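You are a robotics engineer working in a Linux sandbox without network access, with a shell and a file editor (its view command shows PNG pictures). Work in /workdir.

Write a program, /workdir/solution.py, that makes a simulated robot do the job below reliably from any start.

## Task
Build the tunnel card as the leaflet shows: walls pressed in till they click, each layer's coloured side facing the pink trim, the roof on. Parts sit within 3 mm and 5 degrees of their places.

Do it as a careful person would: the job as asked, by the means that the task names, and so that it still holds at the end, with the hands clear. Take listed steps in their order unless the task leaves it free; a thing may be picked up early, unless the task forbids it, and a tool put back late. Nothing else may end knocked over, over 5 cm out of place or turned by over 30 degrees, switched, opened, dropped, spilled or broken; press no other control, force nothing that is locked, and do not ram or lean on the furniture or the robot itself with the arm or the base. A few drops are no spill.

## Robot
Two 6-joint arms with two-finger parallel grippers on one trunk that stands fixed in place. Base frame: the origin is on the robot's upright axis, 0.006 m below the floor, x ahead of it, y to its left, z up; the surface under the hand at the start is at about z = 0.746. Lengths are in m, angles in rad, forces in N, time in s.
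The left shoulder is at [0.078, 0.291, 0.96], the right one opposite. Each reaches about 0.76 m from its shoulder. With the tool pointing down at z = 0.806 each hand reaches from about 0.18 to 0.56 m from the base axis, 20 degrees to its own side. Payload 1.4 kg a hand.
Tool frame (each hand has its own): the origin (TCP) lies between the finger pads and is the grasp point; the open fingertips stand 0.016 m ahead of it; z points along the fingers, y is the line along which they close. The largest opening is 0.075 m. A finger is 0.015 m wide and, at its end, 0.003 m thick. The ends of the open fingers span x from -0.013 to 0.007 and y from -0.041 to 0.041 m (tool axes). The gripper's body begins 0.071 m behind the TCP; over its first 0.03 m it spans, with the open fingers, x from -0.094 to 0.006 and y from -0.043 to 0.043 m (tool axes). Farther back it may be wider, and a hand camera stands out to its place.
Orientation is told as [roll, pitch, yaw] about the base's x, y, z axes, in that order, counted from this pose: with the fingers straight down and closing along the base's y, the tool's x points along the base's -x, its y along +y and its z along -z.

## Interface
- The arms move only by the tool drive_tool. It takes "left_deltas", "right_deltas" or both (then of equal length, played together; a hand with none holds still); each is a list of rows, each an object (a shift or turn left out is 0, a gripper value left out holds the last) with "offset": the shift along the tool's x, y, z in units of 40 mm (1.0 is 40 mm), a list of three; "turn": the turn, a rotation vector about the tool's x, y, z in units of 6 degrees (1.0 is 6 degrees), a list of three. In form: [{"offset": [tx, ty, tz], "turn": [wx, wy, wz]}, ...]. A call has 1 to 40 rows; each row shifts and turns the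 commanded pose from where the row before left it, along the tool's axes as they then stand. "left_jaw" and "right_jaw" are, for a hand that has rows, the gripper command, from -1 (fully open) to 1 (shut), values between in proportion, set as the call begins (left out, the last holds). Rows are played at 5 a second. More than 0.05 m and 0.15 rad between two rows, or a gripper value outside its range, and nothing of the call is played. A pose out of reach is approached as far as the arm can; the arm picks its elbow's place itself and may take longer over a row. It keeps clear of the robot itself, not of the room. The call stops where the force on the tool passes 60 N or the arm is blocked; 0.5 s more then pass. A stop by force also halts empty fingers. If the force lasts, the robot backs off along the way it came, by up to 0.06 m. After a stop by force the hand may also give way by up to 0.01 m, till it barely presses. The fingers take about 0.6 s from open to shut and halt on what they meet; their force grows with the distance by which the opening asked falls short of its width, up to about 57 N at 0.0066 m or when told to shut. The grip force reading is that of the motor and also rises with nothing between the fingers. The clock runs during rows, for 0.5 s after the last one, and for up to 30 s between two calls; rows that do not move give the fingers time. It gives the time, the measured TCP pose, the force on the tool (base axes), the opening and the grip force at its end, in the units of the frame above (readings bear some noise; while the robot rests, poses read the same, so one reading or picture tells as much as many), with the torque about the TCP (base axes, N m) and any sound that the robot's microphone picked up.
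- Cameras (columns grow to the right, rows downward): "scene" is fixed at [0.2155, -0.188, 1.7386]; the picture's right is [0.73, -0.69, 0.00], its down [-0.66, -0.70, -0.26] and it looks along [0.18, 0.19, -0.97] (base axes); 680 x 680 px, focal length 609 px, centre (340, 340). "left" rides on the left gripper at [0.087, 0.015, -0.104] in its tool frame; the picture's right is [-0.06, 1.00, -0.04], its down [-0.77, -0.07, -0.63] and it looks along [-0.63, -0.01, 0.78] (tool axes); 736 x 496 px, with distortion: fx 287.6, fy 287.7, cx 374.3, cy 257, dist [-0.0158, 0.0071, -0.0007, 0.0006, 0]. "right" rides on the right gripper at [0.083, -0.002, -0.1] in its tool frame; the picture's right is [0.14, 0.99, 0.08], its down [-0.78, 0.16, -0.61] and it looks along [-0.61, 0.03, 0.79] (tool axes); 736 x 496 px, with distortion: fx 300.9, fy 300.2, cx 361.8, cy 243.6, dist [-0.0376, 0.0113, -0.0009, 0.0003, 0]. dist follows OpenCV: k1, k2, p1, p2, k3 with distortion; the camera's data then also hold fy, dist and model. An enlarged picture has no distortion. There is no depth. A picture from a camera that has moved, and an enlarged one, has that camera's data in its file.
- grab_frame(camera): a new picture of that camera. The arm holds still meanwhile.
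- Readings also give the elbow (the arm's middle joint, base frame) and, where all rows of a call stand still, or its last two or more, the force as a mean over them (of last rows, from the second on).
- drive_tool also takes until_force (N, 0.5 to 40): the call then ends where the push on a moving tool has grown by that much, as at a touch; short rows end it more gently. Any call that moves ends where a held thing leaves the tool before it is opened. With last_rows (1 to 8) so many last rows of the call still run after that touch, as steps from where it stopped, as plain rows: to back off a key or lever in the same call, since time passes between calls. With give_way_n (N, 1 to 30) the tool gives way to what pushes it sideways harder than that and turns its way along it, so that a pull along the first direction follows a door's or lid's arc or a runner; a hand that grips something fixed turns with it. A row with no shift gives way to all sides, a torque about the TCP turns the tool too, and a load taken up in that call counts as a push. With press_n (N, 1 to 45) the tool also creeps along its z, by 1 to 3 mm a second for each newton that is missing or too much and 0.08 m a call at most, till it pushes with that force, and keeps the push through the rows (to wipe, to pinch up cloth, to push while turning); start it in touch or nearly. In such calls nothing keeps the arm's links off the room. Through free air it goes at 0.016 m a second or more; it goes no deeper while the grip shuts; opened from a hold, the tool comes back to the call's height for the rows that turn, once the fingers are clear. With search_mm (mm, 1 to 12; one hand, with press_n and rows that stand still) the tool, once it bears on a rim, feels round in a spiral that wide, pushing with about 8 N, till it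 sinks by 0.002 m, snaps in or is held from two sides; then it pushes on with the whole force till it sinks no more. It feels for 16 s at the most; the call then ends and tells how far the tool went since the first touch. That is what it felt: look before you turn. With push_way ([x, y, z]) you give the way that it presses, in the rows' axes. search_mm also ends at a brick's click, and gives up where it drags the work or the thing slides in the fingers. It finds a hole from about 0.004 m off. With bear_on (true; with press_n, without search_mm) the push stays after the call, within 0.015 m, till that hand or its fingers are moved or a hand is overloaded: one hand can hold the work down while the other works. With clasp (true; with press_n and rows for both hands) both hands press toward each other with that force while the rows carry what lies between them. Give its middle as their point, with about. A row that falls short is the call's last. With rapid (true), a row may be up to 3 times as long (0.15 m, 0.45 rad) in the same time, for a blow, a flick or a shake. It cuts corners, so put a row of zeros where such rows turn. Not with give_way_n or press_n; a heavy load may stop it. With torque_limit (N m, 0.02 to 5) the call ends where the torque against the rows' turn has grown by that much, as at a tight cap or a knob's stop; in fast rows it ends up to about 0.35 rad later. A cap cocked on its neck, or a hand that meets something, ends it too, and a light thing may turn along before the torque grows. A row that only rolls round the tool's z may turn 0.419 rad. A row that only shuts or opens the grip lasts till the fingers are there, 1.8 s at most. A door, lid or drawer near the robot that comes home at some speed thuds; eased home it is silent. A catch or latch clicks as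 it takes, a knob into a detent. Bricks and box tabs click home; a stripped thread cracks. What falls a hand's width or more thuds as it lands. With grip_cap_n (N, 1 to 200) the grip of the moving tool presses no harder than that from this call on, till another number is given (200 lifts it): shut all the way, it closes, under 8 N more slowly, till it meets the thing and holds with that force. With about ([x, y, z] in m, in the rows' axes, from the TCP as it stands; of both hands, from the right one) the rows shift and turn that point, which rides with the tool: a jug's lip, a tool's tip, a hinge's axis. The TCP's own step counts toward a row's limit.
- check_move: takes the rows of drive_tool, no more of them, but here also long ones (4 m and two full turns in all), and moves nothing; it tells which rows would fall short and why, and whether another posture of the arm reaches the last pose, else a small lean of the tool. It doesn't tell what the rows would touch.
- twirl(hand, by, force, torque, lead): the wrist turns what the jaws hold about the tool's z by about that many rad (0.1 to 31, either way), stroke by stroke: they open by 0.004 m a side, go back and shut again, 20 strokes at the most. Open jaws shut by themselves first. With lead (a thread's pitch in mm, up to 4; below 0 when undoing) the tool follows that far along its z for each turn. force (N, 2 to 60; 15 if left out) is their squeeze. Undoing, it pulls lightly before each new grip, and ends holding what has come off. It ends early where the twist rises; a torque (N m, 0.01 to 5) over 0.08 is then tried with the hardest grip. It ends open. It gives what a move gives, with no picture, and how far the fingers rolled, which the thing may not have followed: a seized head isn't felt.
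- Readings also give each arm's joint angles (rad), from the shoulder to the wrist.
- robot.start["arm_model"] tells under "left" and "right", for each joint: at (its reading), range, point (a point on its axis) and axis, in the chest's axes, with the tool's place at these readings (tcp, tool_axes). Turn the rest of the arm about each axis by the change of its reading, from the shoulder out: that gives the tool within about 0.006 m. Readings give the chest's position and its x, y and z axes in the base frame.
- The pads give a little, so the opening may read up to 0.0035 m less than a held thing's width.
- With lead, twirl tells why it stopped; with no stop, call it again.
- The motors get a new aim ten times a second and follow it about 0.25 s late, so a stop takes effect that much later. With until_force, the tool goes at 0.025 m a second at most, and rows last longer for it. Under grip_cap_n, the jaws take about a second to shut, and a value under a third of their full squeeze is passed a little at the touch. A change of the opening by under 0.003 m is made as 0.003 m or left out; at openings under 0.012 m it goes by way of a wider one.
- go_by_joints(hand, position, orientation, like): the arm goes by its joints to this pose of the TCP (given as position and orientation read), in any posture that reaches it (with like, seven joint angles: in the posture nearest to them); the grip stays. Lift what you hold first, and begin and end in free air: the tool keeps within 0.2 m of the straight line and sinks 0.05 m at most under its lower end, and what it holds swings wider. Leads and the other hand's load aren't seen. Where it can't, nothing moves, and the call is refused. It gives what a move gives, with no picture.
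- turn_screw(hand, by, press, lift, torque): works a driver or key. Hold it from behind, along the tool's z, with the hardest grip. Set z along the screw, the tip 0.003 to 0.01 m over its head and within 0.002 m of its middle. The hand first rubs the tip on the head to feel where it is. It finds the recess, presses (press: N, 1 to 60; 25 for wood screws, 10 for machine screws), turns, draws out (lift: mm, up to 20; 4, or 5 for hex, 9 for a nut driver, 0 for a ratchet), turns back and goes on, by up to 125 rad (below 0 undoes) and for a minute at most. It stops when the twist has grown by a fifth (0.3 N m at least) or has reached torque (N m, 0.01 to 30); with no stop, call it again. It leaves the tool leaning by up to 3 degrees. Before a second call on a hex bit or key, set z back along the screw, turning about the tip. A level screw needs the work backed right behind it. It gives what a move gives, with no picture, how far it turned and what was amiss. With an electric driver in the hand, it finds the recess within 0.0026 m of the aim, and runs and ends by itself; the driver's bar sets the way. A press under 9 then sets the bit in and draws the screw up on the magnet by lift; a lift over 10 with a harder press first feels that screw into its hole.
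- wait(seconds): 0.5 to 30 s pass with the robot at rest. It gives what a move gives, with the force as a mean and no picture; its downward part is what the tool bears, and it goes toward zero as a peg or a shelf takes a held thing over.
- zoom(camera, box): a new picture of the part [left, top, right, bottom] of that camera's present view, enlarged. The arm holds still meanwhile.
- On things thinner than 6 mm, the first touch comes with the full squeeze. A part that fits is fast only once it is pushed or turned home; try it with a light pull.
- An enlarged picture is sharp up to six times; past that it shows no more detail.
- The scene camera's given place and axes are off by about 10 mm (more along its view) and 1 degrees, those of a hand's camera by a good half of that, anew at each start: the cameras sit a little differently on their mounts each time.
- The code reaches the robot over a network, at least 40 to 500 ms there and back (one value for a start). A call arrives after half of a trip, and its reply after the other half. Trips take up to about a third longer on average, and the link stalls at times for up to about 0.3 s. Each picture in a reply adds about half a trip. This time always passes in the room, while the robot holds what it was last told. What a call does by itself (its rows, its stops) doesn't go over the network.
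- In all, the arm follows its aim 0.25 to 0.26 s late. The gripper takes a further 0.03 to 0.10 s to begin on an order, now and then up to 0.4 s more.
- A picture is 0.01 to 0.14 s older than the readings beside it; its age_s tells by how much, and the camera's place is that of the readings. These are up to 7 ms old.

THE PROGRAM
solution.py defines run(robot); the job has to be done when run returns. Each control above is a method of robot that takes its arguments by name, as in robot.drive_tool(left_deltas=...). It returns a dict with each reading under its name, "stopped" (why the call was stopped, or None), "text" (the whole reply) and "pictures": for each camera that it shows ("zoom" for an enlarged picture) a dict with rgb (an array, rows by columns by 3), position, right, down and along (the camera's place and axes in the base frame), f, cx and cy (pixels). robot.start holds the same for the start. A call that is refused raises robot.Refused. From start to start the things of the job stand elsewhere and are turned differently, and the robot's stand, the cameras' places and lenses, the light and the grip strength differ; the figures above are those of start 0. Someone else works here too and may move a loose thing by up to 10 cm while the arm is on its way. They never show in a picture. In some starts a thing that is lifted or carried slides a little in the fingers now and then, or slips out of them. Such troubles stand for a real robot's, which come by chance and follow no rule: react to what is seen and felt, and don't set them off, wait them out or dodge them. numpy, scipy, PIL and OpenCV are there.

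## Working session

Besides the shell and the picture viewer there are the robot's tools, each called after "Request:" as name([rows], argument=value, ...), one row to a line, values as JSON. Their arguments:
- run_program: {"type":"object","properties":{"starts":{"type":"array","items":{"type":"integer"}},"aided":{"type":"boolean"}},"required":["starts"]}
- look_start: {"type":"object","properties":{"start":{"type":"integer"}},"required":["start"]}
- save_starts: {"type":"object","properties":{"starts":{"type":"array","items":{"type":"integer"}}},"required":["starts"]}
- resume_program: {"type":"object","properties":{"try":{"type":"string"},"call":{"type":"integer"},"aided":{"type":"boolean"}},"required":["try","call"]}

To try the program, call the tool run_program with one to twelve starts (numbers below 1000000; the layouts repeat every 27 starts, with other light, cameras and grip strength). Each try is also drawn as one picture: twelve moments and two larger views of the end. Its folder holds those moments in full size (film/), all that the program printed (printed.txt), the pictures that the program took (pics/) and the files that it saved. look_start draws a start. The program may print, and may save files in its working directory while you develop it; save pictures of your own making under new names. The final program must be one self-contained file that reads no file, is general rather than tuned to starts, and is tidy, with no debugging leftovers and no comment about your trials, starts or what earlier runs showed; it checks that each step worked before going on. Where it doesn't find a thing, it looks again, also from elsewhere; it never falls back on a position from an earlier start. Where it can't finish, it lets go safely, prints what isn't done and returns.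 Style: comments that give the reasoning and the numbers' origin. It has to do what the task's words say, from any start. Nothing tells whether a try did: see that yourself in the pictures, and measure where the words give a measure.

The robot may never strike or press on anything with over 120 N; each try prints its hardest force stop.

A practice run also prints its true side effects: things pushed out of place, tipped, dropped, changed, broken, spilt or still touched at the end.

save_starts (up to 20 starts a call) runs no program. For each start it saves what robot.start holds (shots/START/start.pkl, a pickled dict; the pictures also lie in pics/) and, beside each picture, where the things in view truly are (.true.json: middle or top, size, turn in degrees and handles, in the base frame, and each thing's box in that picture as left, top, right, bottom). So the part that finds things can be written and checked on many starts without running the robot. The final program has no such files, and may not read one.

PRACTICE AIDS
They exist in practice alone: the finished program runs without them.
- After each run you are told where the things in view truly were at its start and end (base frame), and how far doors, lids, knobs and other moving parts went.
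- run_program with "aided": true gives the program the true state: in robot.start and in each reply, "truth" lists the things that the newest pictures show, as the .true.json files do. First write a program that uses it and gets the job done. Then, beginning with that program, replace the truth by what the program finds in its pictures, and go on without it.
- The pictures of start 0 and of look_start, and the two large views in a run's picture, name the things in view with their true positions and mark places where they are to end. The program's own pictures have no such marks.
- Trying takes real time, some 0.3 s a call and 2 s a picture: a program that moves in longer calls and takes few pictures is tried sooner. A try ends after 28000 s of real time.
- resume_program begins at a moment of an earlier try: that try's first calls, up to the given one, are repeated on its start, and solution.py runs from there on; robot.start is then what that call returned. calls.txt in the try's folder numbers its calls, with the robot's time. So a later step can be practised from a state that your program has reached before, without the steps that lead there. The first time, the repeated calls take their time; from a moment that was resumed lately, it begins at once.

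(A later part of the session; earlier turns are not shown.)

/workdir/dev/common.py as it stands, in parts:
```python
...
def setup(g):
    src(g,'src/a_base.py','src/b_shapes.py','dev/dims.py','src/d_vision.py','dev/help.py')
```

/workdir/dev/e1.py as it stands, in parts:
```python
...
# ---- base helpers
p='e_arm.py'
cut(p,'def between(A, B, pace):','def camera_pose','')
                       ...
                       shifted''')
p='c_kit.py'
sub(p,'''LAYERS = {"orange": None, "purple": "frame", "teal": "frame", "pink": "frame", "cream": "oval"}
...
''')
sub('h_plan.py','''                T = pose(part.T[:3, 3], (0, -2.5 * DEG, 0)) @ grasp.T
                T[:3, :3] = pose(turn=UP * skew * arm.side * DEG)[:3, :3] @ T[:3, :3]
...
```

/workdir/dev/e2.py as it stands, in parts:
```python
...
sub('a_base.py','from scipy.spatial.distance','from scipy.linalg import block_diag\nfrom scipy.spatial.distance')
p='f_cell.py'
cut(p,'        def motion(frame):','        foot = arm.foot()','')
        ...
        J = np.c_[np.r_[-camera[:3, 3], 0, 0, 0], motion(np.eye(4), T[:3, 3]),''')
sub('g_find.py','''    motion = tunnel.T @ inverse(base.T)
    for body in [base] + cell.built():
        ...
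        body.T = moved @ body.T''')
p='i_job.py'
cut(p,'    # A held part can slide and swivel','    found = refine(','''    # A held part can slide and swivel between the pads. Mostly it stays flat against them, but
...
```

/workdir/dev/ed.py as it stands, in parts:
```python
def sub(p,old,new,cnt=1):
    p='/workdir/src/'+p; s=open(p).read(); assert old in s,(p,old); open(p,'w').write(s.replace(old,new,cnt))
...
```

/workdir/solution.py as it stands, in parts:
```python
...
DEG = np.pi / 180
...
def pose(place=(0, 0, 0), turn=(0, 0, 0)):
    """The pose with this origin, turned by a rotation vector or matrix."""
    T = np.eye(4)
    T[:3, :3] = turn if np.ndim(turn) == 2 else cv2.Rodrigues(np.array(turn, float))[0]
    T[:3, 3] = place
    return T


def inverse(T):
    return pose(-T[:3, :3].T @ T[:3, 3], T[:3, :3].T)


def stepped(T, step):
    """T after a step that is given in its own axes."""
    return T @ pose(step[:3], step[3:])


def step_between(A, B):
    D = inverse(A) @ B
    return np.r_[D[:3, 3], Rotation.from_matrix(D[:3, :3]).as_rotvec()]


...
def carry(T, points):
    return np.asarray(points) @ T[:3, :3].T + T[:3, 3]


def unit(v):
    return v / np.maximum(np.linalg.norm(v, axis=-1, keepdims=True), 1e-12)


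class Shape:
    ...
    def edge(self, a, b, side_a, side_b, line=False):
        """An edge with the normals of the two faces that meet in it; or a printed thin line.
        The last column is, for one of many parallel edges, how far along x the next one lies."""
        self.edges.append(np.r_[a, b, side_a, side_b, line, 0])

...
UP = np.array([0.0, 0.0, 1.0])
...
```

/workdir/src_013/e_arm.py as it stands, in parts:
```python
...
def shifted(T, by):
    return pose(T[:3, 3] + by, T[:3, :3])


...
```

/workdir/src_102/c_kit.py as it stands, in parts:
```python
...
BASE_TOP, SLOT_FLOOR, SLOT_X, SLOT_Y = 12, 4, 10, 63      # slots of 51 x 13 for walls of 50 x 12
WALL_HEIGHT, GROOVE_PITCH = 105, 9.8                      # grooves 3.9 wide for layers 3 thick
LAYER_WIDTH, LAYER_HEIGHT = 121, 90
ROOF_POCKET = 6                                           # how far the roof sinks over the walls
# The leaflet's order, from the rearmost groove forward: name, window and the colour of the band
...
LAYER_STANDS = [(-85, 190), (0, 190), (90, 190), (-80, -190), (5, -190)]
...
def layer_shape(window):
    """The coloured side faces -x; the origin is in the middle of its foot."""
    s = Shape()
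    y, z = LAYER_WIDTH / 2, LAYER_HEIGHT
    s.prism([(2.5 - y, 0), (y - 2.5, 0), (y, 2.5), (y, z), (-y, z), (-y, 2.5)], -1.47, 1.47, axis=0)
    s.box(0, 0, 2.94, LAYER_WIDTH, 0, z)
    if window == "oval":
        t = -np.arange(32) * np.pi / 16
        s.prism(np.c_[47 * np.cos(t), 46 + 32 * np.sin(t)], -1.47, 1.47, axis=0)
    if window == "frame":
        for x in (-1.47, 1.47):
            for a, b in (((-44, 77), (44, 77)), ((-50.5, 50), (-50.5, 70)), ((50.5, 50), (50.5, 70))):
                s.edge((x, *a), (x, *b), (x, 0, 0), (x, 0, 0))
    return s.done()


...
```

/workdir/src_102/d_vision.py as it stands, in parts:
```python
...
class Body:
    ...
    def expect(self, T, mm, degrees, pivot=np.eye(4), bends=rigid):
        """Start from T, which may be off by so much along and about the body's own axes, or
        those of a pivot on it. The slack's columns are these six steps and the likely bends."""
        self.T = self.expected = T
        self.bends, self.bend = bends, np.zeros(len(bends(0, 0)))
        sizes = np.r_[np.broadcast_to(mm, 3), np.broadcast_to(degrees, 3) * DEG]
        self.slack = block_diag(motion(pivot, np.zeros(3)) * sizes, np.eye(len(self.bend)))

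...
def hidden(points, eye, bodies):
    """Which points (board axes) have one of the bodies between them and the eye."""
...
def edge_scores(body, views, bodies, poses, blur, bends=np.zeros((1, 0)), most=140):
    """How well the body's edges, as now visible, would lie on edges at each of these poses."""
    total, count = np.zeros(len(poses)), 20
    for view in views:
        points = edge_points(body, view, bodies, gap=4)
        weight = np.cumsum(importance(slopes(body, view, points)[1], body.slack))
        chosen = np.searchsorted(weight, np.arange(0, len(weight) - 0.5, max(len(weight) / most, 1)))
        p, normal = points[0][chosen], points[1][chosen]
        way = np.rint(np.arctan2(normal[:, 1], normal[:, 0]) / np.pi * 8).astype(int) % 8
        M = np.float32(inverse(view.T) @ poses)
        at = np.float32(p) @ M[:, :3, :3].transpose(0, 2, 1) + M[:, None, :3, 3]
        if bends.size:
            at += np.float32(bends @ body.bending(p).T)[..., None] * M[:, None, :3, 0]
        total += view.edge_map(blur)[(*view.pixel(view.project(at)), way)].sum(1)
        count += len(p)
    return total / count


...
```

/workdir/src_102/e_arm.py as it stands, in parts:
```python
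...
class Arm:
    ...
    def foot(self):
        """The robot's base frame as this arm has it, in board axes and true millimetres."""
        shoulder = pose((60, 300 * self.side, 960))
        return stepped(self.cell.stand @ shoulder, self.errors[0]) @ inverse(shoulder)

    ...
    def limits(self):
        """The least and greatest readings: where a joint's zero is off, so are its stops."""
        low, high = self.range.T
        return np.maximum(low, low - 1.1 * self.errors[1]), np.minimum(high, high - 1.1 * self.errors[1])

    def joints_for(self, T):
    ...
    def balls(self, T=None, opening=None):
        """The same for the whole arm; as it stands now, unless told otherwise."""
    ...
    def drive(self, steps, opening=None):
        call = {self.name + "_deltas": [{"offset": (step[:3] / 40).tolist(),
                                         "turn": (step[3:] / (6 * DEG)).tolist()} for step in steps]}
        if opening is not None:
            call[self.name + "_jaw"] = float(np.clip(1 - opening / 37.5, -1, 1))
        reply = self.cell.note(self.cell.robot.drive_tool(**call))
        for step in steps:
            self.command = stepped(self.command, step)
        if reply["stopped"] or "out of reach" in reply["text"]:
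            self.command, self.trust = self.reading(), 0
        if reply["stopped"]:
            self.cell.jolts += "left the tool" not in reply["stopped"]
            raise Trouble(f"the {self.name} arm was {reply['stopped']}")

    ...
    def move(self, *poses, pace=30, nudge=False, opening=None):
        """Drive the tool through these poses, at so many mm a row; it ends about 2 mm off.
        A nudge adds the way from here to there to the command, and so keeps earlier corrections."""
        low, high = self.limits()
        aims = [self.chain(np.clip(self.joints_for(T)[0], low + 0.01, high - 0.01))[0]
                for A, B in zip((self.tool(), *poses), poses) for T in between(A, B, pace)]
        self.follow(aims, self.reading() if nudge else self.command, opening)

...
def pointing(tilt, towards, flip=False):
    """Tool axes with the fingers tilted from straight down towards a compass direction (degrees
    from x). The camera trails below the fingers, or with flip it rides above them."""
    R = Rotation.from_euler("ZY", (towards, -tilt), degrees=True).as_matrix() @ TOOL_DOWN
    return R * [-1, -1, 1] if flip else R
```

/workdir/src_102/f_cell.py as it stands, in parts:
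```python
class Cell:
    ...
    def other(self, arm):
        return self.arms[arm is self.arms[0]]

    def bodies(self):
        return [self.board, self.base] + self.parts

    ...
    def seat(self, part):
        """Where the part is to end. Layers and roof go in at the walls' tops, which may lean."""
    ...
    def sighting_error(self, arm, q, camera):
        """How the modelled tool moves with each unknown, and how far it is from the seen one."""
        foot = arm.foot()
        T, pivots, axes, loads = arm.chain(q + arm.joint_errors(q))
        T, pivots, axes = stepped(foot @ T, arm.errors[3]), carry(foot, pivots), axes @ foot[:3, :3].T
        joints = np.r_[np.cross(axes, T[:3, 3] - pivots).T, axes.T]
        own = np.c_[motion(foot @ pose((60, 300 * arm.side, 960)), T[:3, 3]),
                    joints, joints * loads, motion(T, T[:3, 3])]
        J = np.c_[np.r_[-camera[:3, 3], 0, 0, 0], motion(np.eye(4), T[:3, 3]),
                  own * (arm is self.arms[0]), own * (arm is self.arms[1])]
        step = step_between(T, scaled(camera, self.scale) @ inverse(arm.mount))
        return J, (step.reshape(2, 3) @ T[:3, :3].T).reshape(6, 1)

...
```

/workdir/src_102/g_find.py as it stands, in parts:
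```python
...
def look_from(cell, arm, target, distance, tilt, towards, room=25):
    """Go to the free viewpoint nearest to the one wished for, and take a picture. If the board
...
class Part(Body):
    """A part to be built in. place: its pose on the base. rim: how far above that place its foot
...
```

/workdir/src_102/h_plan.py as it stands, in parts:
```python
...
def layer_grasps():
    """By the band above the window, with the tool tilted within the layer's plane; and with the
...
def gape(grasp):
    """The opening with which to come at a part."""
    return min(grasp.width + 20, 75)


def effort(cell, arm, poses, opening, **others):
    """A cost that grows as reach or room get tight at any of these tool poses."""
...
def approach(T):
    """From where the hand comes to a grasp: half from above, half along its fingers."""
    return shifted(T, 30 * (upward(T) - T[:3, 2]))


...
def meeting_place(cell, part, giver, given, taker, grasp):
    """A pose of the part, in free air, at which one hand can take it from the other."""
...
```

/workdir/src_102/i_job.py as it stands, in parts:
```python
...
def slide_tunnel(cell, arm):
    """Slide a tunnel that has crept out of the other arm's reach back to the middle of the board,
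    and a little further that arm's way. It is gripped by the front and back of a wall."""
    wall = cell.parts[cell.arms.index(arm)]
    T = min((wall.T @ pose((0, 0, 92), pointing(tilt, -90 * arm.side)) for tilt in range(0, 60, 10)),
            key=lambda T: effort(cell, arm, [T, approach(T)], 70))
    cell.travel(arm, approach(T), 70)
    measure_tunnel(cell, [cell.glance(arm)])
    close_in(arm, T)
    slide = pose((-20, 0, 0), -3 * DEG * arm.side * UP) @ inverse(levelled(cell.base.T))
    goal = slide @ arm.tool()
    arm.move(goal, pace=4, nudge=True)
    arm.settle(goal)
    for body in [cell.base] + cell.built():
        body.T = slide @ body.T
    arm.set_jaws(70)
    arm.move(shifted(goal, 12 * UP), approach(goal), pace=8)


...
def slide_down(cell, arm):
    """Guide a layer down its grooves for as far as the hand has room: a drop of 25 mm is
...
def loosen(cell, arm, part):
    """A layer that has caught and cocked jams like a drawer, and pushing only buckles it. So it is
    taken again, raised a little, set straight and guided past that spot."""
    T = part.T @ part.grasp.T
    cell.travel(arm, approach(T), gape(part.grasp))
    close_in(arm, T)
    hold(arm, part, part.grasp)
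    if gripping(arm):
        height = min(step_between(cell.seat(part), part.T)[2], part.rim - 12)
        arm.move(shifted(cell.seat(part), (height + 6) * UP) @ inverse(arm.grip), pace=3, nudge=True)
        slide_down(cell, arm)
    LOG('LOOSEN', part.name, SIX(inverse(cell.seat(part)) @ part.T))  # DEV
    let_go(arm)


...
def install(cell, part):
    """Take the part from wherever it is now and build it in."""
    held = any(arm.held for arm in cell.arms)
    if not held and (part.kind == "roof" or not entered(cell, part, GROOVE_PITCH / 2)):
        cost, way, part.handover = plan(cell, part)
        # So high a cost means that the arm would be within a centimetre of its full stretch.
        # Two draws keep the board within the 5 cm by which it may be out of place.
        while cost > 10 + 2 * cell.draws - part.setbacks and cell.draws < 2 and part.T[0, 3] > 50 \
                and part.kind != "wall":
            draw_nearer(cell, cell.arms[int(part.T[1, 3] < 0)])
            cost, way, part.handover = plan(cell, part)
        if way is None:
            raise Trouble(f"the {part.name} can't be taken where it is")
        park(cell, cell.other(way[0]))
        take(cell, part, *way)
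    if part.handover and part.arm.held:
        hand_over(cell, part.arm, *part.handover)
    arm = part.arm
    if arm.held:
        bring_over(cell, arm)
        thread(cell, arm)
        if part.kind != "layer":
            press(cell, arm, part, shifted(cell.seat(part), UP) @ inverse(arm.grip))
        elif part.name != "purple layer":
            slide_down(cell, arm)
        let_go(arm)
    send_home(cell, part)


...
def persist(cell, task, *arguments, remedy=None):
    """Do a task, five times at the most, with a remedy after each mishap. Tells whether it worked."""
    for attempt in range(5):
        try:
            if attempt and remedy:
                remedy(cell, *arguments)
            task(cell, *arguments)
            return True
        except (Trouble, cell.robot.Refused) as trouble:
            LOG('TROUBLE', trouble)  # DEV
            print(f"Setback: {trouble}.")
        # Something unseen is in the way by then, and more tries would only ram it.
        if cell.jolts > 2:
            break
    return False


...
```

```bash
cd /workdir && sed -n 1080,1445p solution.py
```

```text
def viewpoint(arm, target, distance, tilt, towards):
    """The tool pose from which the target is seen 20 degrees off the fingers' direction, that
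    is in the middle of the half of the picture that the fingers leave free."""
    T = pose(turn=pointing(tilt, towards))
    sight = T[:3, :3] @ (-np.sin(20 * DEG), 0, np.cos(20 * DEG))
    return shifted(T, np.array(target) - distance * sight - arm.camera(T)[:3, 3])


def look_from(cell, arm, target, distance, tilt, towards, room=25):
    """Go to the free viewpoint nearest to the one wished for, and take a picture. If the board
    is not made out in it, other viewpoints are tried."""
    beside, tried = cell.other(arm).balls(), []
    changes = cell.random.normal(size=(400, 3)) * np.linspace(0, 3, 400)[:, None]
    for change in sorted(changes, key=np.linalg.norm):
        # From more than 70 degrees to the side the layers are seen only edge on.
        wish = (distance, tilt, towards) + change * (25, 8, 12)
        T = viewpoint(arm, target, *wish[:2], np.clip(wish[2], -70, 70))
        new = len(tried) < 4 and all(np.linalg.norm(change - old) > 2 for old in tried)
        if new and arm.joints_for(T)[1] > 12 and cell.clearance(arm, T, 75, beside=beside) > room:
            cell.travel(arm, T, 75)
            view = cell.glance(arm)
            if view.sure:
                return view
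            tried.append(change)
    raise Trouble(f"the {arm.name} arm finds no view of the board")


def park(cell, arm):
    """Draw the arm back to its own side, out of the other one's way."""
    T = pose((270, 300 * arm.side, 990), pointing(10, -30 * arm.side))
    cell.travel(arm, scaled(arm.foot() @ T, 1 / cell.scale))


class Part(Body):
    """A part to be built in. place: its pose on the base. rim: how far above that place its foot
    meets the rim that it has to pass."""

    def __init__(self, kind, name, stand, place):
        shape, grasps, self.rim, self.play = {
            "wall": (wall_shape(), wall_grasps(), BASE_TOP - SLOT_FLOOR, (0.5, 0.5)),
            "layer": (layer_shape(None), layer_grasps(), SLOT_FLOOR + WALL_HEIGHT - BASE_TOP, (0.45, 1.2)),
            "roof": (roof_shape(), roof_grasps(), ROOF_POCKET, (0.6, 0.6))}[kind]
        super().__init__(pose(stand), shape, name)
        self.kind, self.grasps, self.place = kind, grasps, pose(place)
        self.placed, self.clicked, self.setbacks = False, False, 0
        self.arm = self.grasp = None    # the arm that held it last, and how it meant to
        self.handover = None            # where and how the other hand is yet to take it over


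def look_around(cell):
    """Pictures of each half of the board from several sides. From these alone it is worked out
    where the board lies and how the arms err."""
    cell.sightings, views = [], {}
    for arm in cell.arms:
        park(cell, arm)
    for arm in cell.arms:
        s = arm.side
        views[s] = [look_from(cell, arm, (x, y * s, 0), distance, tilt, towards * s, room)
                    for x, y, distance, tilt, towards, room in
                    ((-20, 80, 430, 15, -30, 110), (0, 200, 380, 5, 0, 90), (0, 30, 360, 25, -70, 70),
                     (0, 280, 350, 20, 20, 60), (40, 200, 340, 15, -45, 50))]
        park(cell, arm)
    return views


def survey(cell):
    """Find the board and the parts on it, and put these in the leaflet's order."""
    walls = [Part("wall", name, (*stand, 0), (SLOT_X, SLOT_Y * np.sign(stand[1]), SLOT_FLOOR))
             for name, stand in zip(("left wall", "right wall"), WALL_STANDS)]
    layers = [Part("layer", "layer", (*stand, 0), (SLOT_X, -0.3, BASE_TOP)) for stand in LAYER_STANDS]
    roof = Part("roof", "roof", ROOF_STAND, (SLOT_X, 0, SLOT_FLOOR + WALL_HEIGHT - ROOF_POCKET))
    cell.parts = walls + layers + [roof]
    for arm in cell.arms:
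        # Dark fingers may not stand out from what lies behind them; then from another place.
        if not cell.calibrate_mount(arm):
            park(cell, arm)
            cell.calibrate_mount(arm)
    views = look_around(cell)
    for part in cell.parts:
        seen = views[np.sign(part.T[1, 3])]
        if part.kind == "layer":
            still_there(cell, part, seen)
        else:
            hunt(part, seen[1:], cell.bodies(), part.T, 50, 48 if part is roof else 18)
    # Light and cameras shift the colours, so the five are matched with the leaflet as a whole.
    faces = {layer: face_colour(cell, layer, views[1] + views[-1]) for layer in layers}
    layers = max(permutations(layers), key=lambda order: sum(
        unit(faces[layer]) @ unit(colour) for layer, (_, _, colour) in zip(order, LAYERS)))
    for groove, (layer, (name, window, _)) in enumerate(zip(layers, LAYERS)):
        layer.name, layer.shape = name + " layer", layer_shape(window)
        layer.place[0, 3] += GROOVE_PITCH * (2 - groove)
    cell.parts = [*walls, *layers, roof]


def find_shoved(cell, part, views):
    """Look for a part that stands as it was laid out, but up to 10 cm away."""
    T = shifted(levelled(part.T), ROOF_STAND[2] * (part.kind == "roof") * UP)
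    start, found = part.T, hunt(part, views, cell.bodies(), T, 100, 48)
    found, part.T = best([(DOUBTFUL, start), (found, part.T)])
    return found


def find_fallen(cell, part, views, spot):
    """Shares of edges found and poses for a part that has come down on a spot, and may lie or
    lean any way: on the board, or on the rim that it was to pass."""
    hull, starts, results = part.shape.hull, [], []
    for axis, tilt, yaw in product(np.eye(3)[:2], range(-75, 91, 15), range(-90, 90, 12)):
        T = turned(pose(turn=axis * tilt * DEG), yaw * DEG * UP)
        points = carry(T, hull)
        starts.append(shifted(T, spot - (*points.mean(0)[:2], points[:, 2].min())))
    marks = np.arange(-140, 141, 5.0)
    shifts = np.array(list(product(marks, marks, (0, part.place[2, 3] + part.rim))))
    for lead in leads(part, views, [part], starts, shifts, 4)[:60]:
        part.expect(lead, 6, 6)
        found, poses = locate(part, views, cell.bodies(), cell.random, 0.85, 4), [part.T]
        # A wall's ends look alike, but only its foot clicks. That is the end it toppled about.
        if part.kind == "wall":
            poses.append(part.T @ pose(WALL_HEIGHT * UP, (np.pi, 0, 0)))
        results.append((found, min(poses, key=lambda T: np.linalg.norm(T[:3, 3] - spot))))
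    return results


def seek(cell, part):
    """Look for a part that is not where it was; each further time, from other sides."""
    spot = part.T[:3, 3] * [1, 1, 0]
    arm = cell.arms[int(spot[1] < 0)]
    sides = cell.random.normal([(5, 0), (20, 20), (20, -50), (35, -70)], 5 * part.setbacks)
    views = [look_from(cell, arm, spot, 360, tilt, way * arm.side, 70) for tilt, way in sides]
    # A falling part may have shoved its neighbours.
    for other in cell.parts:
        if other is not part and not other.placed and abs(other.T[1, 3] - spot[1]) < 180 \
                and not still_there(cell, other, views):
            find_shoved(cell, other, views)
    # Walls and layers look alike, so the edges of the other parts are left out of the pictures.
    known = [body for body in cell.bodies() if body is not part]
    for view in views:
        points = np.vstack([carry(b.T, edge_points(b, view, known, gap=2)[0]) for b in known[1:]])
        view.cover(points, np.full(len(points), 1.5))
    results = [(find_shoved(cell, part, views), part.T)]
    if results[0][0] < 0.85:
        results += find_fallen(cell, part, views, spot)
    found, part.T = best(results)
    if found <= DOUBTFUL:
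        raise Trouble(f"the {part.name} is not to be found")


def face_colour(cell, layer, views):
    """The colour of the band above the layer's window, on the side towards the robot."""
    points = carry(layer.T, list(product([-1.6], range(-50, 51, 4), (82, 85))))
    samples = [np.ones((1, 3))]
    for view in views:
        at, eye = view.pixel(view.project(carry(inverse(view.T), points))), view.T[:3, 3]
        facing = unit(points - eye) @ layer.T[:3, 0] > 0.25
        samples.append(view.rgb[at][facing & ~hidden(points, eye, cell.bodies()) & (view.usable[at] > 0)])
    return np.median(np.vstack(samples), axis=0)


def still_there(cell, part, views):
    """Measure a part anew where it was last seen at rest. A layer may lean in its stand."""
    start, results = part.T, []
    for lean in (0, -2, 2, -4, 4) if part.kind == "layer" else (0,):
        slack = ((0.4, 1.5, 0.3), (0.2, 1.5, 0.3)) if part.kind == "layer" else ((1.5, 1.5, 0.4), (0.5, 0.5, 1))
        part.expect(start @ pose(turn=(0, lean * DEG, 0)), *slack)
        results.append((locate(part, views, cell.bodies(), cell.random), part.T))
    found, part.T = best([(0.55, start)] + results)
    return found > 0.55


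def find_tipped(cell, tunnel, views, bodies):
    """Fit the tunnel as hanging by the top of a wall, with the base's far edge on the board.
    Gives the share of edges found, and the pose that it will take when it is let down."""
    results, level = [(0, tunnel.T)], tunnel.T
    for side, degrees in product((-1, 1), (2, 5, 8, 11)):
        top = pose((SLOT_X, SLOT_Y * side, SLOT_FLOOR + WALL_HEIGHT))
        edge = pose((0, -tunnel.shape.high[1] * side, 0))
        tunnel.expect(level @ turned(edge, (side * degrees * DEG, 0, 0)) @ inverse(edge),
                      (3, 5, 0.3), (1.5, 0.5, 2), edge)
        found = locate(tunnel, views, bodies, cell.random, 0.8, 3)
        sway = ((tunnel.T - levelled(tunnel.T)) @ top)[:3, 3]
        if sway[2] > 2:
            results.append((found, shifted(levelled(tunnel.T), sway * [1, 1, 0])))
    return best(results)


def measure_tunnel(cell, views):
    """Find where the base has crept or been pushed to, with all that is built on it.
    Tells whether it stands flat; it may have come up with a layer that was raised."""
    base, shape = cell.base, Shape()
    shape.edges, shape.boxes = list(base.shape.edges), list(base.shape.boxes)
    for part in cell.built():
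        place = np.tile(part.place[:3, 3], 2)
        shape.boxes += list(part.shape.boxes + place)
        if part.kind == "wall":
            shape.edges += list(part.shape.edges + np.r_[place, np.zeros(8)])
    tunnel = Body(base.T, shape.done(), "tunnel")
    bodies = [cell.board, tunnel] + [part for part in cell.parts if not part.placed]
    tunnel.expect(levelled(base.T), (2, 2, 0.2), (0.1, 0.1, 1))
    results = [(locate(tunnel, views, bodies, cell.random, 0.72), tunnel.T, True)]
    # In close-ups one wall would pass for the other, so only whole pictures are searched.
    if any(view.sure for view in views):
        if results[0][0] < 0.72 and any(arm.held and arm.held.kind == "layer" for arm in cell.arms):
            found, T = find_tipped(cell, tunnel, views, bodies)
            results.append((found - 0.1, T, False))
        if best(results)[0] < 0.5:
            found = hunt(tunnel, views, bodies, levelled(base.T), 100, 30)
            results.append((found, tunnel.T, True))
        if best(results)[0] < 0.5:
            raise Trouble("the base is not to be seen")
    _, T, flat = best([(0.5, base.T, True)] + results)
    moved = T @ inverse(base.T)
    for body in [base] + cell.built():
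        body.T = moved @ body.T
    return flat


def levelled(T):
    """The nearest pose that lies flat on the board."""
    return pose(T[:3, 3] * [1, 1, 0], UP * np.arctan2(T[1, 0], T[0, 0]))


def refine(cell, views, part):
    """Adjust cameras, base, walls and this part together: how they lie to each other then
    comes out to about 0.2 mm, better than where any of them is."""
    walls = [wall for wall in cell.built() if wall.kind == "wall"]
    cell.base.expect(levelled(cell.base.T), (2, 2, 0.2), (0.1, 0.1, 1))
    for wall in walls:
        wall.expect(cell.seat(wall), 0.3, 0.3)
    for view in views:
        view.expect(view.T, 1, 0.3)
    things = [cell.base, *walls, part]
    return fit(views, cell.bodies(), [cell.board] + things, views + things, NARROW)[part]


# ---------------------------------------------------------------------------------------------
# Choosing grasps. The board lies at the edge of the arms' reach, so the tool has to be tilted,
# and a part that one hand can take may have to be put in by the other.
# ---------------------------------------------------------------------------------------------

# T: the tool in the part's axes. width: what lies between the fingers. cost: how much worse than
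# an upright grasp at the middle it is; costs are added up over a plan.
Grasp = namedtuple("Grasp", "T width cost")
LIFT = 28       # takes a part out of its stand, which is 18 high, even if the arm trails


def wall_grasps():
    return [Grasp(pose((x, 0, 86), pointing(tilt, 0)), 12, tilt / 10 - x / 8)
            for tilt in range(0, 51, 5) for x in (-2, -12)]


def fallen_wall_grasps():
    """From any side, by its faces or across its width, with the fingertips 3 mm past its middle.
    These are poor for pressing it in, and their cost makes the other hand take over for that."""
    return [Grasp(pose((0, 0, z), pointing(tilt, towards, flip)) @ pose(-14 * UP), width, 60)
            for towards, width in ((0, 12), (90, 50)) for tilt in range(-180, 180, 15)
            for flip in (False, True) for z in (15, 40, 65, 90)]


def layer_grasps():
    """By the band above the window, with the tool tilted within the layer's plane; and with the
    fingers' thin ends, which fit between two layers. Past 66 degrees of tilt, the hand's own
    camera would look over the tunnel."""
    return [Grasp(pose((0, y * side, 87), pointing(tilt, -90 * side)), 3,
                  abs(tilt) / 20 + (y / 35) ** 2 + (tilt < 0) + (y * tilt < 0))
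            for side in (1, -1) for tilt in range(-38, 67, 8) for y in range(-51, 52, 17)]


def roof_grasps():
    """Across its width; or, where that is out of reach, by an end, with a finger in the window."""
    across = [Grasp(pose((0, y * side, z), pointing(tilt, -90 * side)), 59,
                    abs(tilt) / 20 + (y / 40) ** 2 + (z - 11) / 2 + (tilt < 0))
              for side in (1, -1) for tilt in range(-32, 57, 8) for y in range(-60, 61, 20)
              for z in (11, 13) if y * tilt >= 0]
    ends = [Grasp(pose((-tilt / 3, y, z), pointing(tilt, 0)), 25, 5 + tilt / 20 + (z - 11) / 2)
            for y in (-62.5, 62.5) for tilt in range(0, 49, 8) for z in (13, 18)]
    return across + ends


def gape(grasp):
    """The opening with which to come at a part."""
    return min(grasp.width + 20, 75)


def effort(cell, arm, poses, opening, **others):
    """A cost that grows as reach or room get tight at any of these tool poses."""
    reach = min(arm.joints_for(T)[1] for T in poses)
    if reach < 3:
        return np.inf
    room = min(cell.clearance(arm, T, opening, **others) for T in poses)
    return 40 / reach + 8 / room if room > 1.2 else np.inf


def upward(T):
    """What there is of the way up along the pads of a tool at T."""
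    return UP - T[:3, 1] * T[2, 1]


def approach(T):
    """From where the hand comes to a grasp: half from above, half along its fingers."""
    return shifted(T, 30 * (upward(T) - T[:3, 2]))


def ways_to_take(cell, part):
    """Cost, arm, grasp and the part's pose for each way to take the part."""
    grasps = part.grasps + (fallen_wall_grasps() if part.kind == "wall" and part.setbacks else [])
    # Walls and roof are the same after half a turn.
    ways, turns = [], [np.eye(4)] + [pose(turn=UP * np.pi)] * (part.kind != "layer")
    for arm, grasp, turn in product(cell.arms, grasps, turns):
        T = part.T @ turn @ grasp.T
        cost = effort(cell, arm, [T, shifted(T, LIFT * UP), approach(T)], gape(grasp))
        ways.append((cost, arm, grasp, part.T @ turn))
    return [way for way in ways if way[0] < np.inf]


def effort_to_put(cell, arm, part, grasp):
    """From above its opening down to its seat or, for a layer, to where it may jam."""
    poses = [shifted(cell.seat(part), height * UP) @ grasp.T
             for height in (part.rim + 16, max(part.rim - 45, 0))]
    return effort(cell, arm, poses, grasp.width + 8, ignore=[part]) + grasp.cost


def meeting_place(cell, part, giver, given, taker, grasp):
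    """A pose of the part, in free air, at which one hand can take it from the other."""
    def apart(a, b):
        return (cdist(a[0], b[0]) - a[1][:, None] - b[1]).min() > 8

    if not apart(giver.hand(given.T, given.width + 12), taker.hand(grasp.T, gape(grasp))):
        return None
    places, hands = [], ((giver, given), (taker, grasp))
    for step in cell.random.normal((-70, 0, 150, 0, -0.2, 0), (60, 70, 25, .3, .3, .25), (150, 6)):
        P = pose(step[:3], step[3:])
        reach = min(arm.joints_for(T)[1] for arm, g in hands for T in (P @ g.T, approach(P @ g.T)))
        places.append((min(reach, 40) - 20 * np.linalg.norm(step[3:]), P))
    for merit, P in sorted(places, key=lambda place: -place[0])[:30]:
        if merit > 5 and min(cell.clearance(arm, P @ g.T, gape(g), grip=(part, inverse(g.T)))
                             for arm, g in hands) > 25:
            ends = [[arm.balls(T, gape(g)) for T in (P @ g.T, approach(P @ g.T))] for arm, g in hands]
            if all(apart(a, b) for a, b in product(*ends)):
                return P
    return None


def plan(cell, part):
    """The least cost, that way to take the part, and a handover (pose, new grasp) if needed."""
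    takes = ways_to_take(cell, part)
    plans = [(way[0] + effort_to_put(cell, way[1], part, way[2]), way, None) for way in takes]
    if min([cost for cost, _, _ in plans], default=np.inf) > 14:
        puts = [(effort_to_put(cell, arm, part, grasp), arm, grasp)
                for arm, grasp in product(cell.arms, part.grasps)]
        plans += [(way[0] + way[2].cost / 2 + cost + 6, way, grasp)
                  for way in takes for cost, arm, grasp in puts if arm is not way[1]]
    # After a setback, chance has a say, so that the same thing is not tried over and over.
    plans.sort(key=lambda entry: entry[0] + part.setbacks * cell.random.normal())
    for cost, way, grasp in plans:
        if cost == np.inf:
            break
        arm = way[1]
        place = None if grasp is None else meeting_place(cell, part, arm, way[2], cell.other(arm), grasp)
        if grasp is None or place is not None:
            return cost, way[1:], grasp and (place, grasp)
    return np.inf, None, None


# ---------------------------------------------------------------------------------------------
# Handling the parts
# ---------------------------------------------------------------------------------------------
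```

```bash
cd /workdir && cat > dev/e.py <<'EOF'
from ed import *
sub('c_kit.py','''        for x in (-1.47, 1.47):
            for a, b in (((-44, 77), (44, 77)), ((-50.5, 50), (-50.5, 70)), ((50.5, 50), (50.5, 70))):
                s.edge((x, *a), (x, *b), (x, 0, 0), (x, 0, 0))
''','''        rims = ((-44, 77), (44, 77)), ((-50.5, 50), (-50.5, 70)), ((50.5, 50), (50.5, 70))
        for x, (a, b) in product((-1.47, 1.47), rims):
            s.edge((x, *a), (x, *b), (x, 0, 0), (x, 0, 0))
''')
sub('d_vision.py','''        chosen = np.searchsorted(weight, np.arange(0, len(weight) - 0.5, max(len(weight) / most, 1)))
''','''        stride = max(len(weight) / most, 1)
        chosen = np.searchsorted(weight, np.arange(0, len(weight) - 0.5, stride))
''')
sub('e_arm.py','''        low, high = self.range.T
        return np.maximum(low, low - 1.1 * self.errors[1]), np.minimum(high, high - 1.1 * self.errors[1])
''','''        (low, high), off = self.range.T, 1.1 * self.errors[1]
        return np.maximum(low, low - off), np.minimum(high, high - off)
''')
sub('e_arm.py','''        call = {self.name + "_deltas": [{"offset": (step[:3] / 40).tolist(),
                                         "turn": (step[3:] / (6 * DEG)).tolist()} for step in steps]}
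''','''        rows = [{"offset": (step[:3] / 40).tolist(), "turn": (step[3:] / (6 * DEG)).tolist()}
                for step in steps]
        call = {self.name + "_deltas": rows}
''')
sub('f_cell.py','''        T, pivots, axes = stepped(foot @ T, arm.errors[3]), carry(foot, pivots), axes @ foot[:3, :3].T
''','''        T = stepped(foot @ T, arm.errors[3])
        pivots, axes = carry(foot, pivots), axes @ foot[:3, :3].T
''')
sub('g_find.py','''            "layer": (layer_shape(None), layer_grasps(), SLOT_FLOOR + WALL_HEIGHT - BASE_TOP, (0.45, 1.2)),
''','''            "layer": (layer_shape(None), layer_grasps(), WALL_TOP - BASE_TOP, (0.45, 1.2)),
''')
sub('g_find.py','''    meets the rim that it has to pass."""''','''    meets the rim that it has to pass. play: how far off along x and y it may be there."""''')
sub('g_find.py','(SLOT_X, 0, SLOT_FLOOR + WALL_HEIGHT - ROOF_POCKET)','(SLOT_X, 0, WALL_TOP - ROOF_POCKET)')
sub('g_find.py','SLOT_Y * side, SLOT_FLOOR + WALL_HEIGHT))','SLOT_Y * side, WALL_TOP))')
sub('c_kit.py','''LAYER_WIDTH, LAYER_HEIGHT = 121, 90
''','''WALL_TOP = SLOT_FLOOR + WALL_HEIGHT
LAYER_WIDTH, LAYER_HEIGHT = 121, 90
''')
sub('g_find.py','''    for arm in cell.arms:
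        s = arm.side
        views[s] = [look_from(cell, arm, (x, y * s, 0), distance, tilt, towards * s, room)
                    for x, y, distance, tilt, towards, room in
                    ((-20, 80, 430, 15, -30, 110), (0, 200, 380, 5, 0, 90), (0, 30, 360, 25, -70, 70),
                     (0, 280, 350, 20, 20, 60), (40, 200, 340, 15, -45, 50))]
''','''    # With each picture the arm is better known, so less room is asked for.
    outlooks = ((-20, 80, 430, 15, -30, 110), (0, 200, 380, 5, 0, 90), (0, 30, 360, 25, -70, 70),
                (0, 280, 350, 20, 20, 60), (40, 200, 340, 15, -45, 50))
    for arm in cell.arms:
        s = arm.side
        views[s] = [look_from(cell, arm, (x, y * s, 0), distance, tilt, towards * s, room)
                    for x, y, distance, tilt, towards, room in outlooks]
''')
sub('g_find.py','''    layers = [Part("layer", "layer", (*stand, 0), (SLOT_X, -0.3, BASE_TOP)) for stand in LAYER_STANDS]
''','''    layers = [Part("layer", "layer", (*stand, 0), (SLOT_X, -0.3, BASE_TOP))
              for stand in LAYER_STANDS]
''')
sub('g_find.py','''        facing = unit(points - eye) @ layer.T[:3, 0] > 0.25
        samples.append(view.rgb[at][facing & ~hidden(points, eye, cell.bodies()) & (view.usable[at] > 0)])
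''','''        facing = (unit(points - eye) @ layer.T[:3, 0] > 0.25) & (view.usable[at] > 0)
        samples.append(view.rgb[at][facing & ~hidden(points, eye, cell.bodies())])
''')
sub('g_find.py','''    for lean in (0, -2, 2, -4, 4) if part.kind == "layer" else (0,):
        slack = ((0.4, 1.5, 0.3), (0.2, 1.5, 0.3)) if part.kind == "layer" else ((1.5, 1.5, 0.4), (0.5, 0.5, 1))
        part.expect(start @ pose(turn=(0, lean * DEG, 0)), *slack)
''','''    if part.kind == "layer":
        leans, mm, degrees = (0, -2, 2, -4, 4), (0.4, 1.5, 0.3), (0.2, 1.5, 0.3)
    else:
        leans, mm, degrees = (0,), (1.5, 1.5, 0.4), (0.5, 0.5, 1)
    for lean in leans:
        part.expect(start @ pose(turn=(0, lean * DEG, 0)), mm, degrees)
''')
sub('h_plan.py','''            ends = [[arm.balls(T, gape(g)) for T in (P @ g.T, approach(P @ g.T))] for arm, g in hands]
''','''            ends = [[arm.balls(T, gape(g)) for T in (P @ g.T, approach(P @ g.T))]
                    for arm, g in hands]
''')
sub('h_plan.py','''        arm = way[1]
        place = None if grasp is None else meeting_place(cell, part, arm, way[2], cell.other(arm), grasp)
        if grasp is None or place is not None:
            return cost, way[1:], grasp and (place, grasp)
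''','''        if grasp is None:
            return cost, way[1:], None
        place = meeting_place(cell, part, way[1], way[2], cell.other(way[1]), grasp)
        if place is not None:
            return cost, way[1:], (place, grasp)
''')
sub('i_job.py','''    T = min((wall.T @ pose((0, 0, 92), pointing(tilt, -90 * arm.side)) for tilt in range(0, 60, 10)),
            key=lambda T: effort(cell, arm, [T, approach(T)], 70))
''','''    poses = [wall.T @ pose(92 * UP, pointing(tilt, -90 * arm.side)) for tilt in range(0, 60, 10)]
    T = min(poses, key=lambda T: effort(cell, arm, [T, approach(T)], 70))
''')
sub('i_job.py','''        height = min(step_between(cell.seat(part), part.T)[2], part.rim - 12)
        arm.move(shifted(cell.seat(part), (height + 6) * UP) @ inverse(arm.grip), pace=3, nudge=True)
''','''        height = min(step_between(cell.seat(part), part.T)[2] + 6, part.rim - 6)
        arm.move(shifted(cell.seat(part), height * UP) @ inverse(arm.grip), pace=3, nudge=True)
''')
sub('i_job.py','''"""Do a task, five times at the most, with a remedy after each mishap. Tells whether it worked."""''',
'''"""Try a task up to five times, with a remedy after each mishap. Tells whether it worked."""''')
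sub('i_job.py','''        elif part.name != "purple layer":
            slide_down(cell, arm)
''','''        elif part.name != "purple layer":
            # That one's edges catch while a hand holds it to a line; let go, it slides down.
            slide_down(cell, arm)
''')
EOF
cd dev && python3 e.py && cd .. && python3 build.py final && awk 'length>100' solution.py | wc -l; ./lg.sh 103_20 1 100000 | grep -n -E "TROUBLE|roof|DROP|drop" | head -60
```

```text
Traceback (most recent call last):
  File "/workdir/dev/e.py", line 75, in <module>
    sub('h_plan.py','''        arm = way[1]
    ~~~^^^^^^^^^^^^^^^^^^^^^^^^^^^^^^^^^^^^
  File "/workdir/dev/ed.py", line 2, in sub
    p='/workdir/src/'+p; s=open(p).read(); assert old in s,(p,old); open(p,'w').write(s.replace(old,new,cnt))
                                                  ^^^^^^^^
AssertionError: ('/workdir/src/h_plan.py', '        arm = way[1]\n        place = None if grasp is None else meeting_place(cell, part, arm, way[2], cell.other(arm), grasp)\n        if grasp is None or place is not None:\n            return cost, way[1:], grasp and (place, grasp)\n')
bash: ./lg.sh: No such file or directory
```

```bash
cd /workdir && cat lg.sh; cat dev/tr.py; ls runs | tail -8; ls runs/103_20 | head -20
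```

```text
#!/bin/bash
# lg.sh RUN [from to] [extra filter]
f=$(ls -d /workdir/runs/${1/_/_start})/log.txt
awk -v a=${2:-0} -v b=${3:-99999} '$1>=a && $1<=b' $f | grep -v -E "${4:-travel|hunt|glance|locate|peck|down|press|colour|mount}" | sed -E 's/ +/ /g; s/\[ /[/g; s/ \]/]/g' | cut -c1-200
# tr.py RUN first last names... : truth along the calls
import sys,pickle,glob
r=sys.argv[1]; run=sorted(glob.glob('/workdir/runs/'+(r.replace('_','_start') if '_' in r else '*_start'+r)))[-1]; f=open(run+'/calls.pkl','rb'); last=None
while True:
    try: c=pickle.load(f)
    except EOFError: break
    if int(sys.argv[2])<=c[0]<=int(sys.argv[3]) and 'truth' in c[3]:
        t=c[3]['truth']; t=t['things'] if isinstance(t,dict) else t
        s=' | '.join('%s %s y%d t%d z%s'%(n,[round(v*1000) for v in x['centre']],x['yaw'],x['tilt'],[round(v*1000) for v in x['foot_top_z']]) for n in sys.argv[4:] for x in t if n in x['name'])
        if s!=last: print(c[0],c[1][:5],s)
        last=s
102_start8
102_start9
103_start19
103_start20
103_start21
103_start22
103_start23
103_start24ls: cannot access 'runs/103_20': No such file or directory
```

```bash
cd /workdir && tail -12 src/h_plan.py; ./lg.sh 103_20 1 100000 | grep -E "TROUBLE|roof|DROP|drop" | head -50; python3 dev/tr.py 103_20 0 99999 roof | tail -50 | cut -c1-150 | awk 'NR%3==0'
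```

```text
                  for way in takes for cost, arm, grasp in puts if arm is not way[1]]
    # After a setback, chance has a say, so that the same thing is not tried over and over.
    plans.sort(key=lambda entry: entry[0] + part.setbacks * cell.random.normal())
    for cost, way, grasp in plans:
        if cost == np.inf:
            break
        arm = way[1]
        place = None if grasp is None else meeting_place(cell, part, arm, way[2], cell.other(arm), grasp)
        if grasp is None or place is not None:
            LOG('plan', part.name, cost, arm.name, GR(way[2].T), *(('HAND', GR(grasp.T), SIX(place)) if grasp else ()))  # DEV
            return cost, way[1:], grasp and (place, grasp)
    return np.inf, None, None
417 561s plan roof 17.518 right (-13 62 18|t40 to-0)
456 633s plan roof 7.617 right (0 0 13|t24 to90)
465 652s DROPPED roof 16 24 [1.27 -85.25 154.71 0.09 0.57 -0.03]
465 652s TROUBLE dropped on purpose
478 669s plan roof 8.015 right (0 0 13|t40 to90)
490 704s watch roof 0.824 [-0.3 1.32 28.52 -0.52 -0.17 -0.14] slid [-0.17 1.81 0.36 -0.04 0.1 0.04] base [0.52 -2.45 -0.47] bend 0.0
494 708s watch roof 0.823 [-1.33 -0.6 6.09 -0.2 0.1 -0.02] slid [0.19 -0.23 -0.02 -0.17 -0.16 -0.07] base [0.42 -2.38 -0.5] bend 0.0
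508 723s watch roof 0.833 [0.23 -1.38 7.42 -0.63 0.19 -0.4] slid [0.03 -0.11 0.13 -0.61 -0.02 0.] base [0.46 -2.3 -0.54] bend 0.0
525 740s watch roof 0.823 [1.28 -0.61 10.26 -0.51 -0.11 -0.22] slid [-0.02 -0.03 0.08 -0.42 0.02 0.03] base [0.65 -2.15 -0.59] bend 0.0
543 759s watch roof 0.773 [-0.59 -0.91 6.27 -1.02 0.09 -0.15] slid [0.03 -0.08 0.07 -0.56 0.02 0.01] base [0.75 -1.95 -0.51] bend 0.0
558 774s watch roof 0.811 [-1.91 1.23 6.73 -0.28 0.31 0.01] slid [-0.11 0.13 -0.01 -0.38 0. -0.05] base [0.68 -1.73 -0.43] bend 0.0
576 795s watch roof 0.833 [-0.61 -0.86 8.26 -0.21 0.07 0.16] slid [0.03 -0.07 0.05 -0.35 -0.03 -0.] base [0.96 -1.65 -0.55] bend 0.0
590 809s watch roof 0.786 [0.12 -1.1 8.15 -0.37 0.31 -0.2] slid [-0.01 -0.05 0.06 -0.52 0.04 0.01] base [1.03 -1.48 -0.56] bend 0.0
605 825s watch roof 0.847 [-0.66 0.02 7.4 -0.79 0.34 -0.13] slid [0.03 -0.15 0.12 -0.98 0.01 0.01] base [1.01 -1.24 -0.5] bend 0.0
622 841s watch roof 0.798 [-0.2 -2.49 7.43 -0.66 0.3 -0.4] slid [0.02 -0.08 0.04 -0.5 -0.01 0.01] base [1.04 -1.1 -0.45] bend 0.0
637 856s watch roof 0.842 [0.12 -0.24 7.97 -0.31 0.14 -0.21] slid [0.11 -0.11 -0.1 -0.55 0.04 -0.08] base [1.2 -0.89 -0.5] bend 0.0
652 872s watch roof 0.85 [0.62 0.18 9.95 -0.69 0.08 -0.02] slid [0.01 -0.12 0.07 -0.63 0.01 0.02] base [1.31 -0.76 -0.52] bend 0.0
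665 885s watch roof 0.849 [-0.32 0.19 7.24 -0.43 0.14 0.07] slid [-0.03 -0.09 0.06 -0.54 0.03 0.05] base [1.17 -0.61 -0.42] bend 0.0
673 896s TROUBLE the roof did not go in
679 906s watch roof 0.871 [-0.23 -0.41 28.58 -0.15 0.42 -0.5] slid [-0.19 0.1 0.1 -0.17 0.08 0.13] base [1.31 -0.73 -0.36] bend 0.0
683 909s watch roof 0.84 [-0.19 -0.6 9.1 -0.19 -0. -0.25] slid [0.13 -0.05 -0.09 -0.1 -0.03 -0.09] base [1.04 -0.53 -0.37] bend 0.0
695 921s watch roof 0.831 [-1.03 -0.58 6.37 -0.81 0.1 -0.13] slid [-0.03 -0.14 0.15 -0.74 -0.02 0.04] base [1.31 -0.48 -0.41] bend 0.0
710 943s watch roof 0.859 [-0.64 1.09 8.01 -0.26 0.15 -0.17] slid [0.07 -0.1 0.05 -0.38 -0.01 -0.07] base [1.24 -0.31 -0.38] bend 0.0
724 957s watch roof 0.869 [0.72 -0.93 8.31 -1.34 0.24 -0.31] slid [-0.02 -0.12 0.05 -0.97 0.13 -0.] base [1.32 -0.16 -0.37] bend 0.0
738 972s watch roof 0.852 [-1.88 1.18 7.01 -1.06 0.28 0.35] slid [-0.08 -0.13 0.11 -1.21 -0.16 0.1] base [1.39 -0.06 -0.38] bend 0.0
754 988s watch roof 0.864 [0.87 -1.53 7.42 -1.04 0.06 -0.68] slid [0.04 -0.13 0.12 -0.76 -0.06 -0.05] base [1.61 0.09 -0.23] bend 0.0
768 1002s watch roof 0.925 [-1.11 -0.01 6.03 -0.99 0.53 -0.19] slid [-0.01 -0.1 -0. -0.92 0.15 -0.01] base [1.82 0.16 -0.25] bend 0.0
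782 1014s watch roof 0.95 [-1.14 -0.08 6.75 -0.68 0.43 -0.] slid [0.04 -0.04 0.02 -0.62 0. -0.04] base [1.8 0.23 -0.25] bend 0.0
798 1029s watch roof 0.95 [0.03 -1.13 7.69 -0.98 0.01 -0.46] slid [0.05 -0.17 0.13 -0.99 -0.02 -0.06] base [1.98 0.5 -0.21] bend 0.0
812 1042s watch roof 0.957 [-1.04 0.38 7.07 -0.33 0.14 0.18] slid [0.01 -0.02 0.07 -0.34 0.02 -0.01] base [2.02 0.47 -0.22] bend 0.0
827 1056s watch roof 0.969 [0.02 -0.59 7.55 -0.72 -0.04 -0.14] slid [-0.03 -0.13 0.12 -0.79 -0.02 0.03] base [2.25 0.63 -0.17] bend 0.0
841 1068s watch roof 0.961 [-0.05 -0.85 7.76 -0.41 0.2 -0.29] slid [0.01 0.01 0. -0.09 0.02 -0.01] base [2.25 0.68 -0.17] bend 0.0
856 1085s TROUBLE the roof did not go in
862 1094s watch roof 0.882 [-1.31 1.03 26.6 -0.28 0.44 0.03] slid [-0.17 0.07 0.1 -0.47 -0.01 0.12] base [2.52 0.67 -0.12] bend 0.0
866 1096s watch roof 0.928 [-0.77 1.1 11.37 -0.13 -0.14 0.05] slid [0.07 -0.05 0.01 0.02 -0.03 -0.03] base [2.29 0.75 -0.08] bend 0.0
878 1114s watch roof 0.924 [0.71 -1.15 6.03 -0.8 0.34 -0.35] slid [-0.03 -0.09 0.04 -0.65 0.02 0.02] base [2.46 0.91 -0.05] bend 0.0
894 1128s watch roof 0.957 [0.07 0.44 8.05 -0.63 -0.1 -0.01] slid [0.01 -0.1 0.18 -0.67 -0.05 0.01] base [2.46 0.96 -0.06] bend 0.0
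909 1143s watch roof 0.917 [0.06 -0.99 6.98 -0.39 0.08 -0.15] slid [-0. -0.01 0. -0.36 0.01 -0.01] base [2.59 1.13 0.] bend 0.0
923 1155s watch roof 0.849 [0.07 0. 7.71 -0.28 0.11 -0.07] slid [0.1 0.18 0.04 -0.48 -0.04 -0.05] base [2.7 1.43 0.03] bend 0.0
941 1172s watch roof 0.866 [-0.17 0.49 7.98 -0.23 -0.01 -0.15] slid [0.06 0.02 0.02 -0.31 -0.02 -0.03] base [2.9 1.67 0.05] bend 0.0
956 1186s watch roof 0.847 [0.01 -0.08 7.65 -0.83 0.06 0.09] slid [-0.17 0.02 0.3 -0.7 -0.02 0.16] base [2.99 1.72 0.07] bend 0.0
970 1200s watch roof 0.897 [-0.12 0.17 8.59 -0.14 -0.11 0.31] slid [0.02 -0.11 0.04 -0.3 0. -0.04] base [2.98 1.75 0.12] bend 0.0
984 1213s watch roof 0.841 [-0.86 -0.57 6.45 -0.52 0.35 -0.39] slid [-0.06 -0.16 0.09 -0.6 0.07 0.02] base [3.19 1.91 0.13] bend 0.0
997 1226s watch roof 0.877 [-0.08 -0.11 8. -0.3 0.31 -0.32] slid [0.04 0.07 0.04 -0.15 -0.03 -0.] base [3.12 2.03 0.15] bend 0.0
1012 1240s watch roof 0.859 [0.02 0.04 9.12 -0.19 0.1 -0.22] slid [0.04 -0.12 0.02 -0.22 0.04 -0.05] base [3.11 2.09 0.15] bend 0.0
1026 1253s watch roof 0.924 [0.19 0.59 7.76 -0.69 0.01 0.24] slid [-0.06 0.06 0.05 -0.78 -0.09 0.01] base [3.22 2.26 0.2] bend 0.0
1036 1264s TROUBLE the roof did not go in
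1042 1274s watch roof 0.88 [0.11 0.84 26.82 -0.61 0.36 -0.18] slid [-0.47 0.01 0.21 -0.81 0.15 0.03] base [3.48 2.21 0.2] bend 0.0
1046 1276s watch roof 0.894 [-0.8 0.14 9.23 -0.53 0.18 -0.14] slid [0.28 -0.1 -0.13 -0.02 -0.12 0.12] base [3.25 2.29 0.27] bend 0.0
1059 1288s watch roof 0.878 [0.87 -0.49 8.97 -0.52 -0.06 0.03] slid [0.2 -0.09 0.03 -0.76 -0.06 0.12] base [3.21 2.36 0.26] bend 0.0
1148 drive roof [479, -52, 870] y90 t180 z[864, 877]
1151 drive roof [479, -51, 868] y90 t180 z[862, 874]
1154 drive roof [480, -51, 870] y90 t179 z[863, 876]
1160 drive roof [479, -52, 875] y90 t180 z[869, 881]
1164 drive roof [479, -50, 869] y90 t180 z[863, 875]
1168 drive roof [480, -50, 868] y90 t180 z[862, 875]
1171 drive roof [478, -50, 876] y90 t179 z[869, 883]
1177 drive roof [480, -51, 871] y90 t180 z[865, 878]
1182 drive roof [478, -52, 868] y90 t180 z[862, 875]
1186 drive roof [480, -51, 869] y90 t180 z[863, 875]
1192 drive roof [477, -52, 874] y90 t180 z[867, 880]
1195 drive roof [479, -52, 869] y90 t180 z[862, 875]
1198 drive roof [480, -51, 869] y90 t179 z[862, 876]
1201 drive roof [479, -52, 877] y90 t180 z[871, 883]
1207 drive roof [480, -52, 871] y90 t180 z[865, 877]
1213 drive roof [480, -50, 869] y90 t180 z[863, 876]
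```

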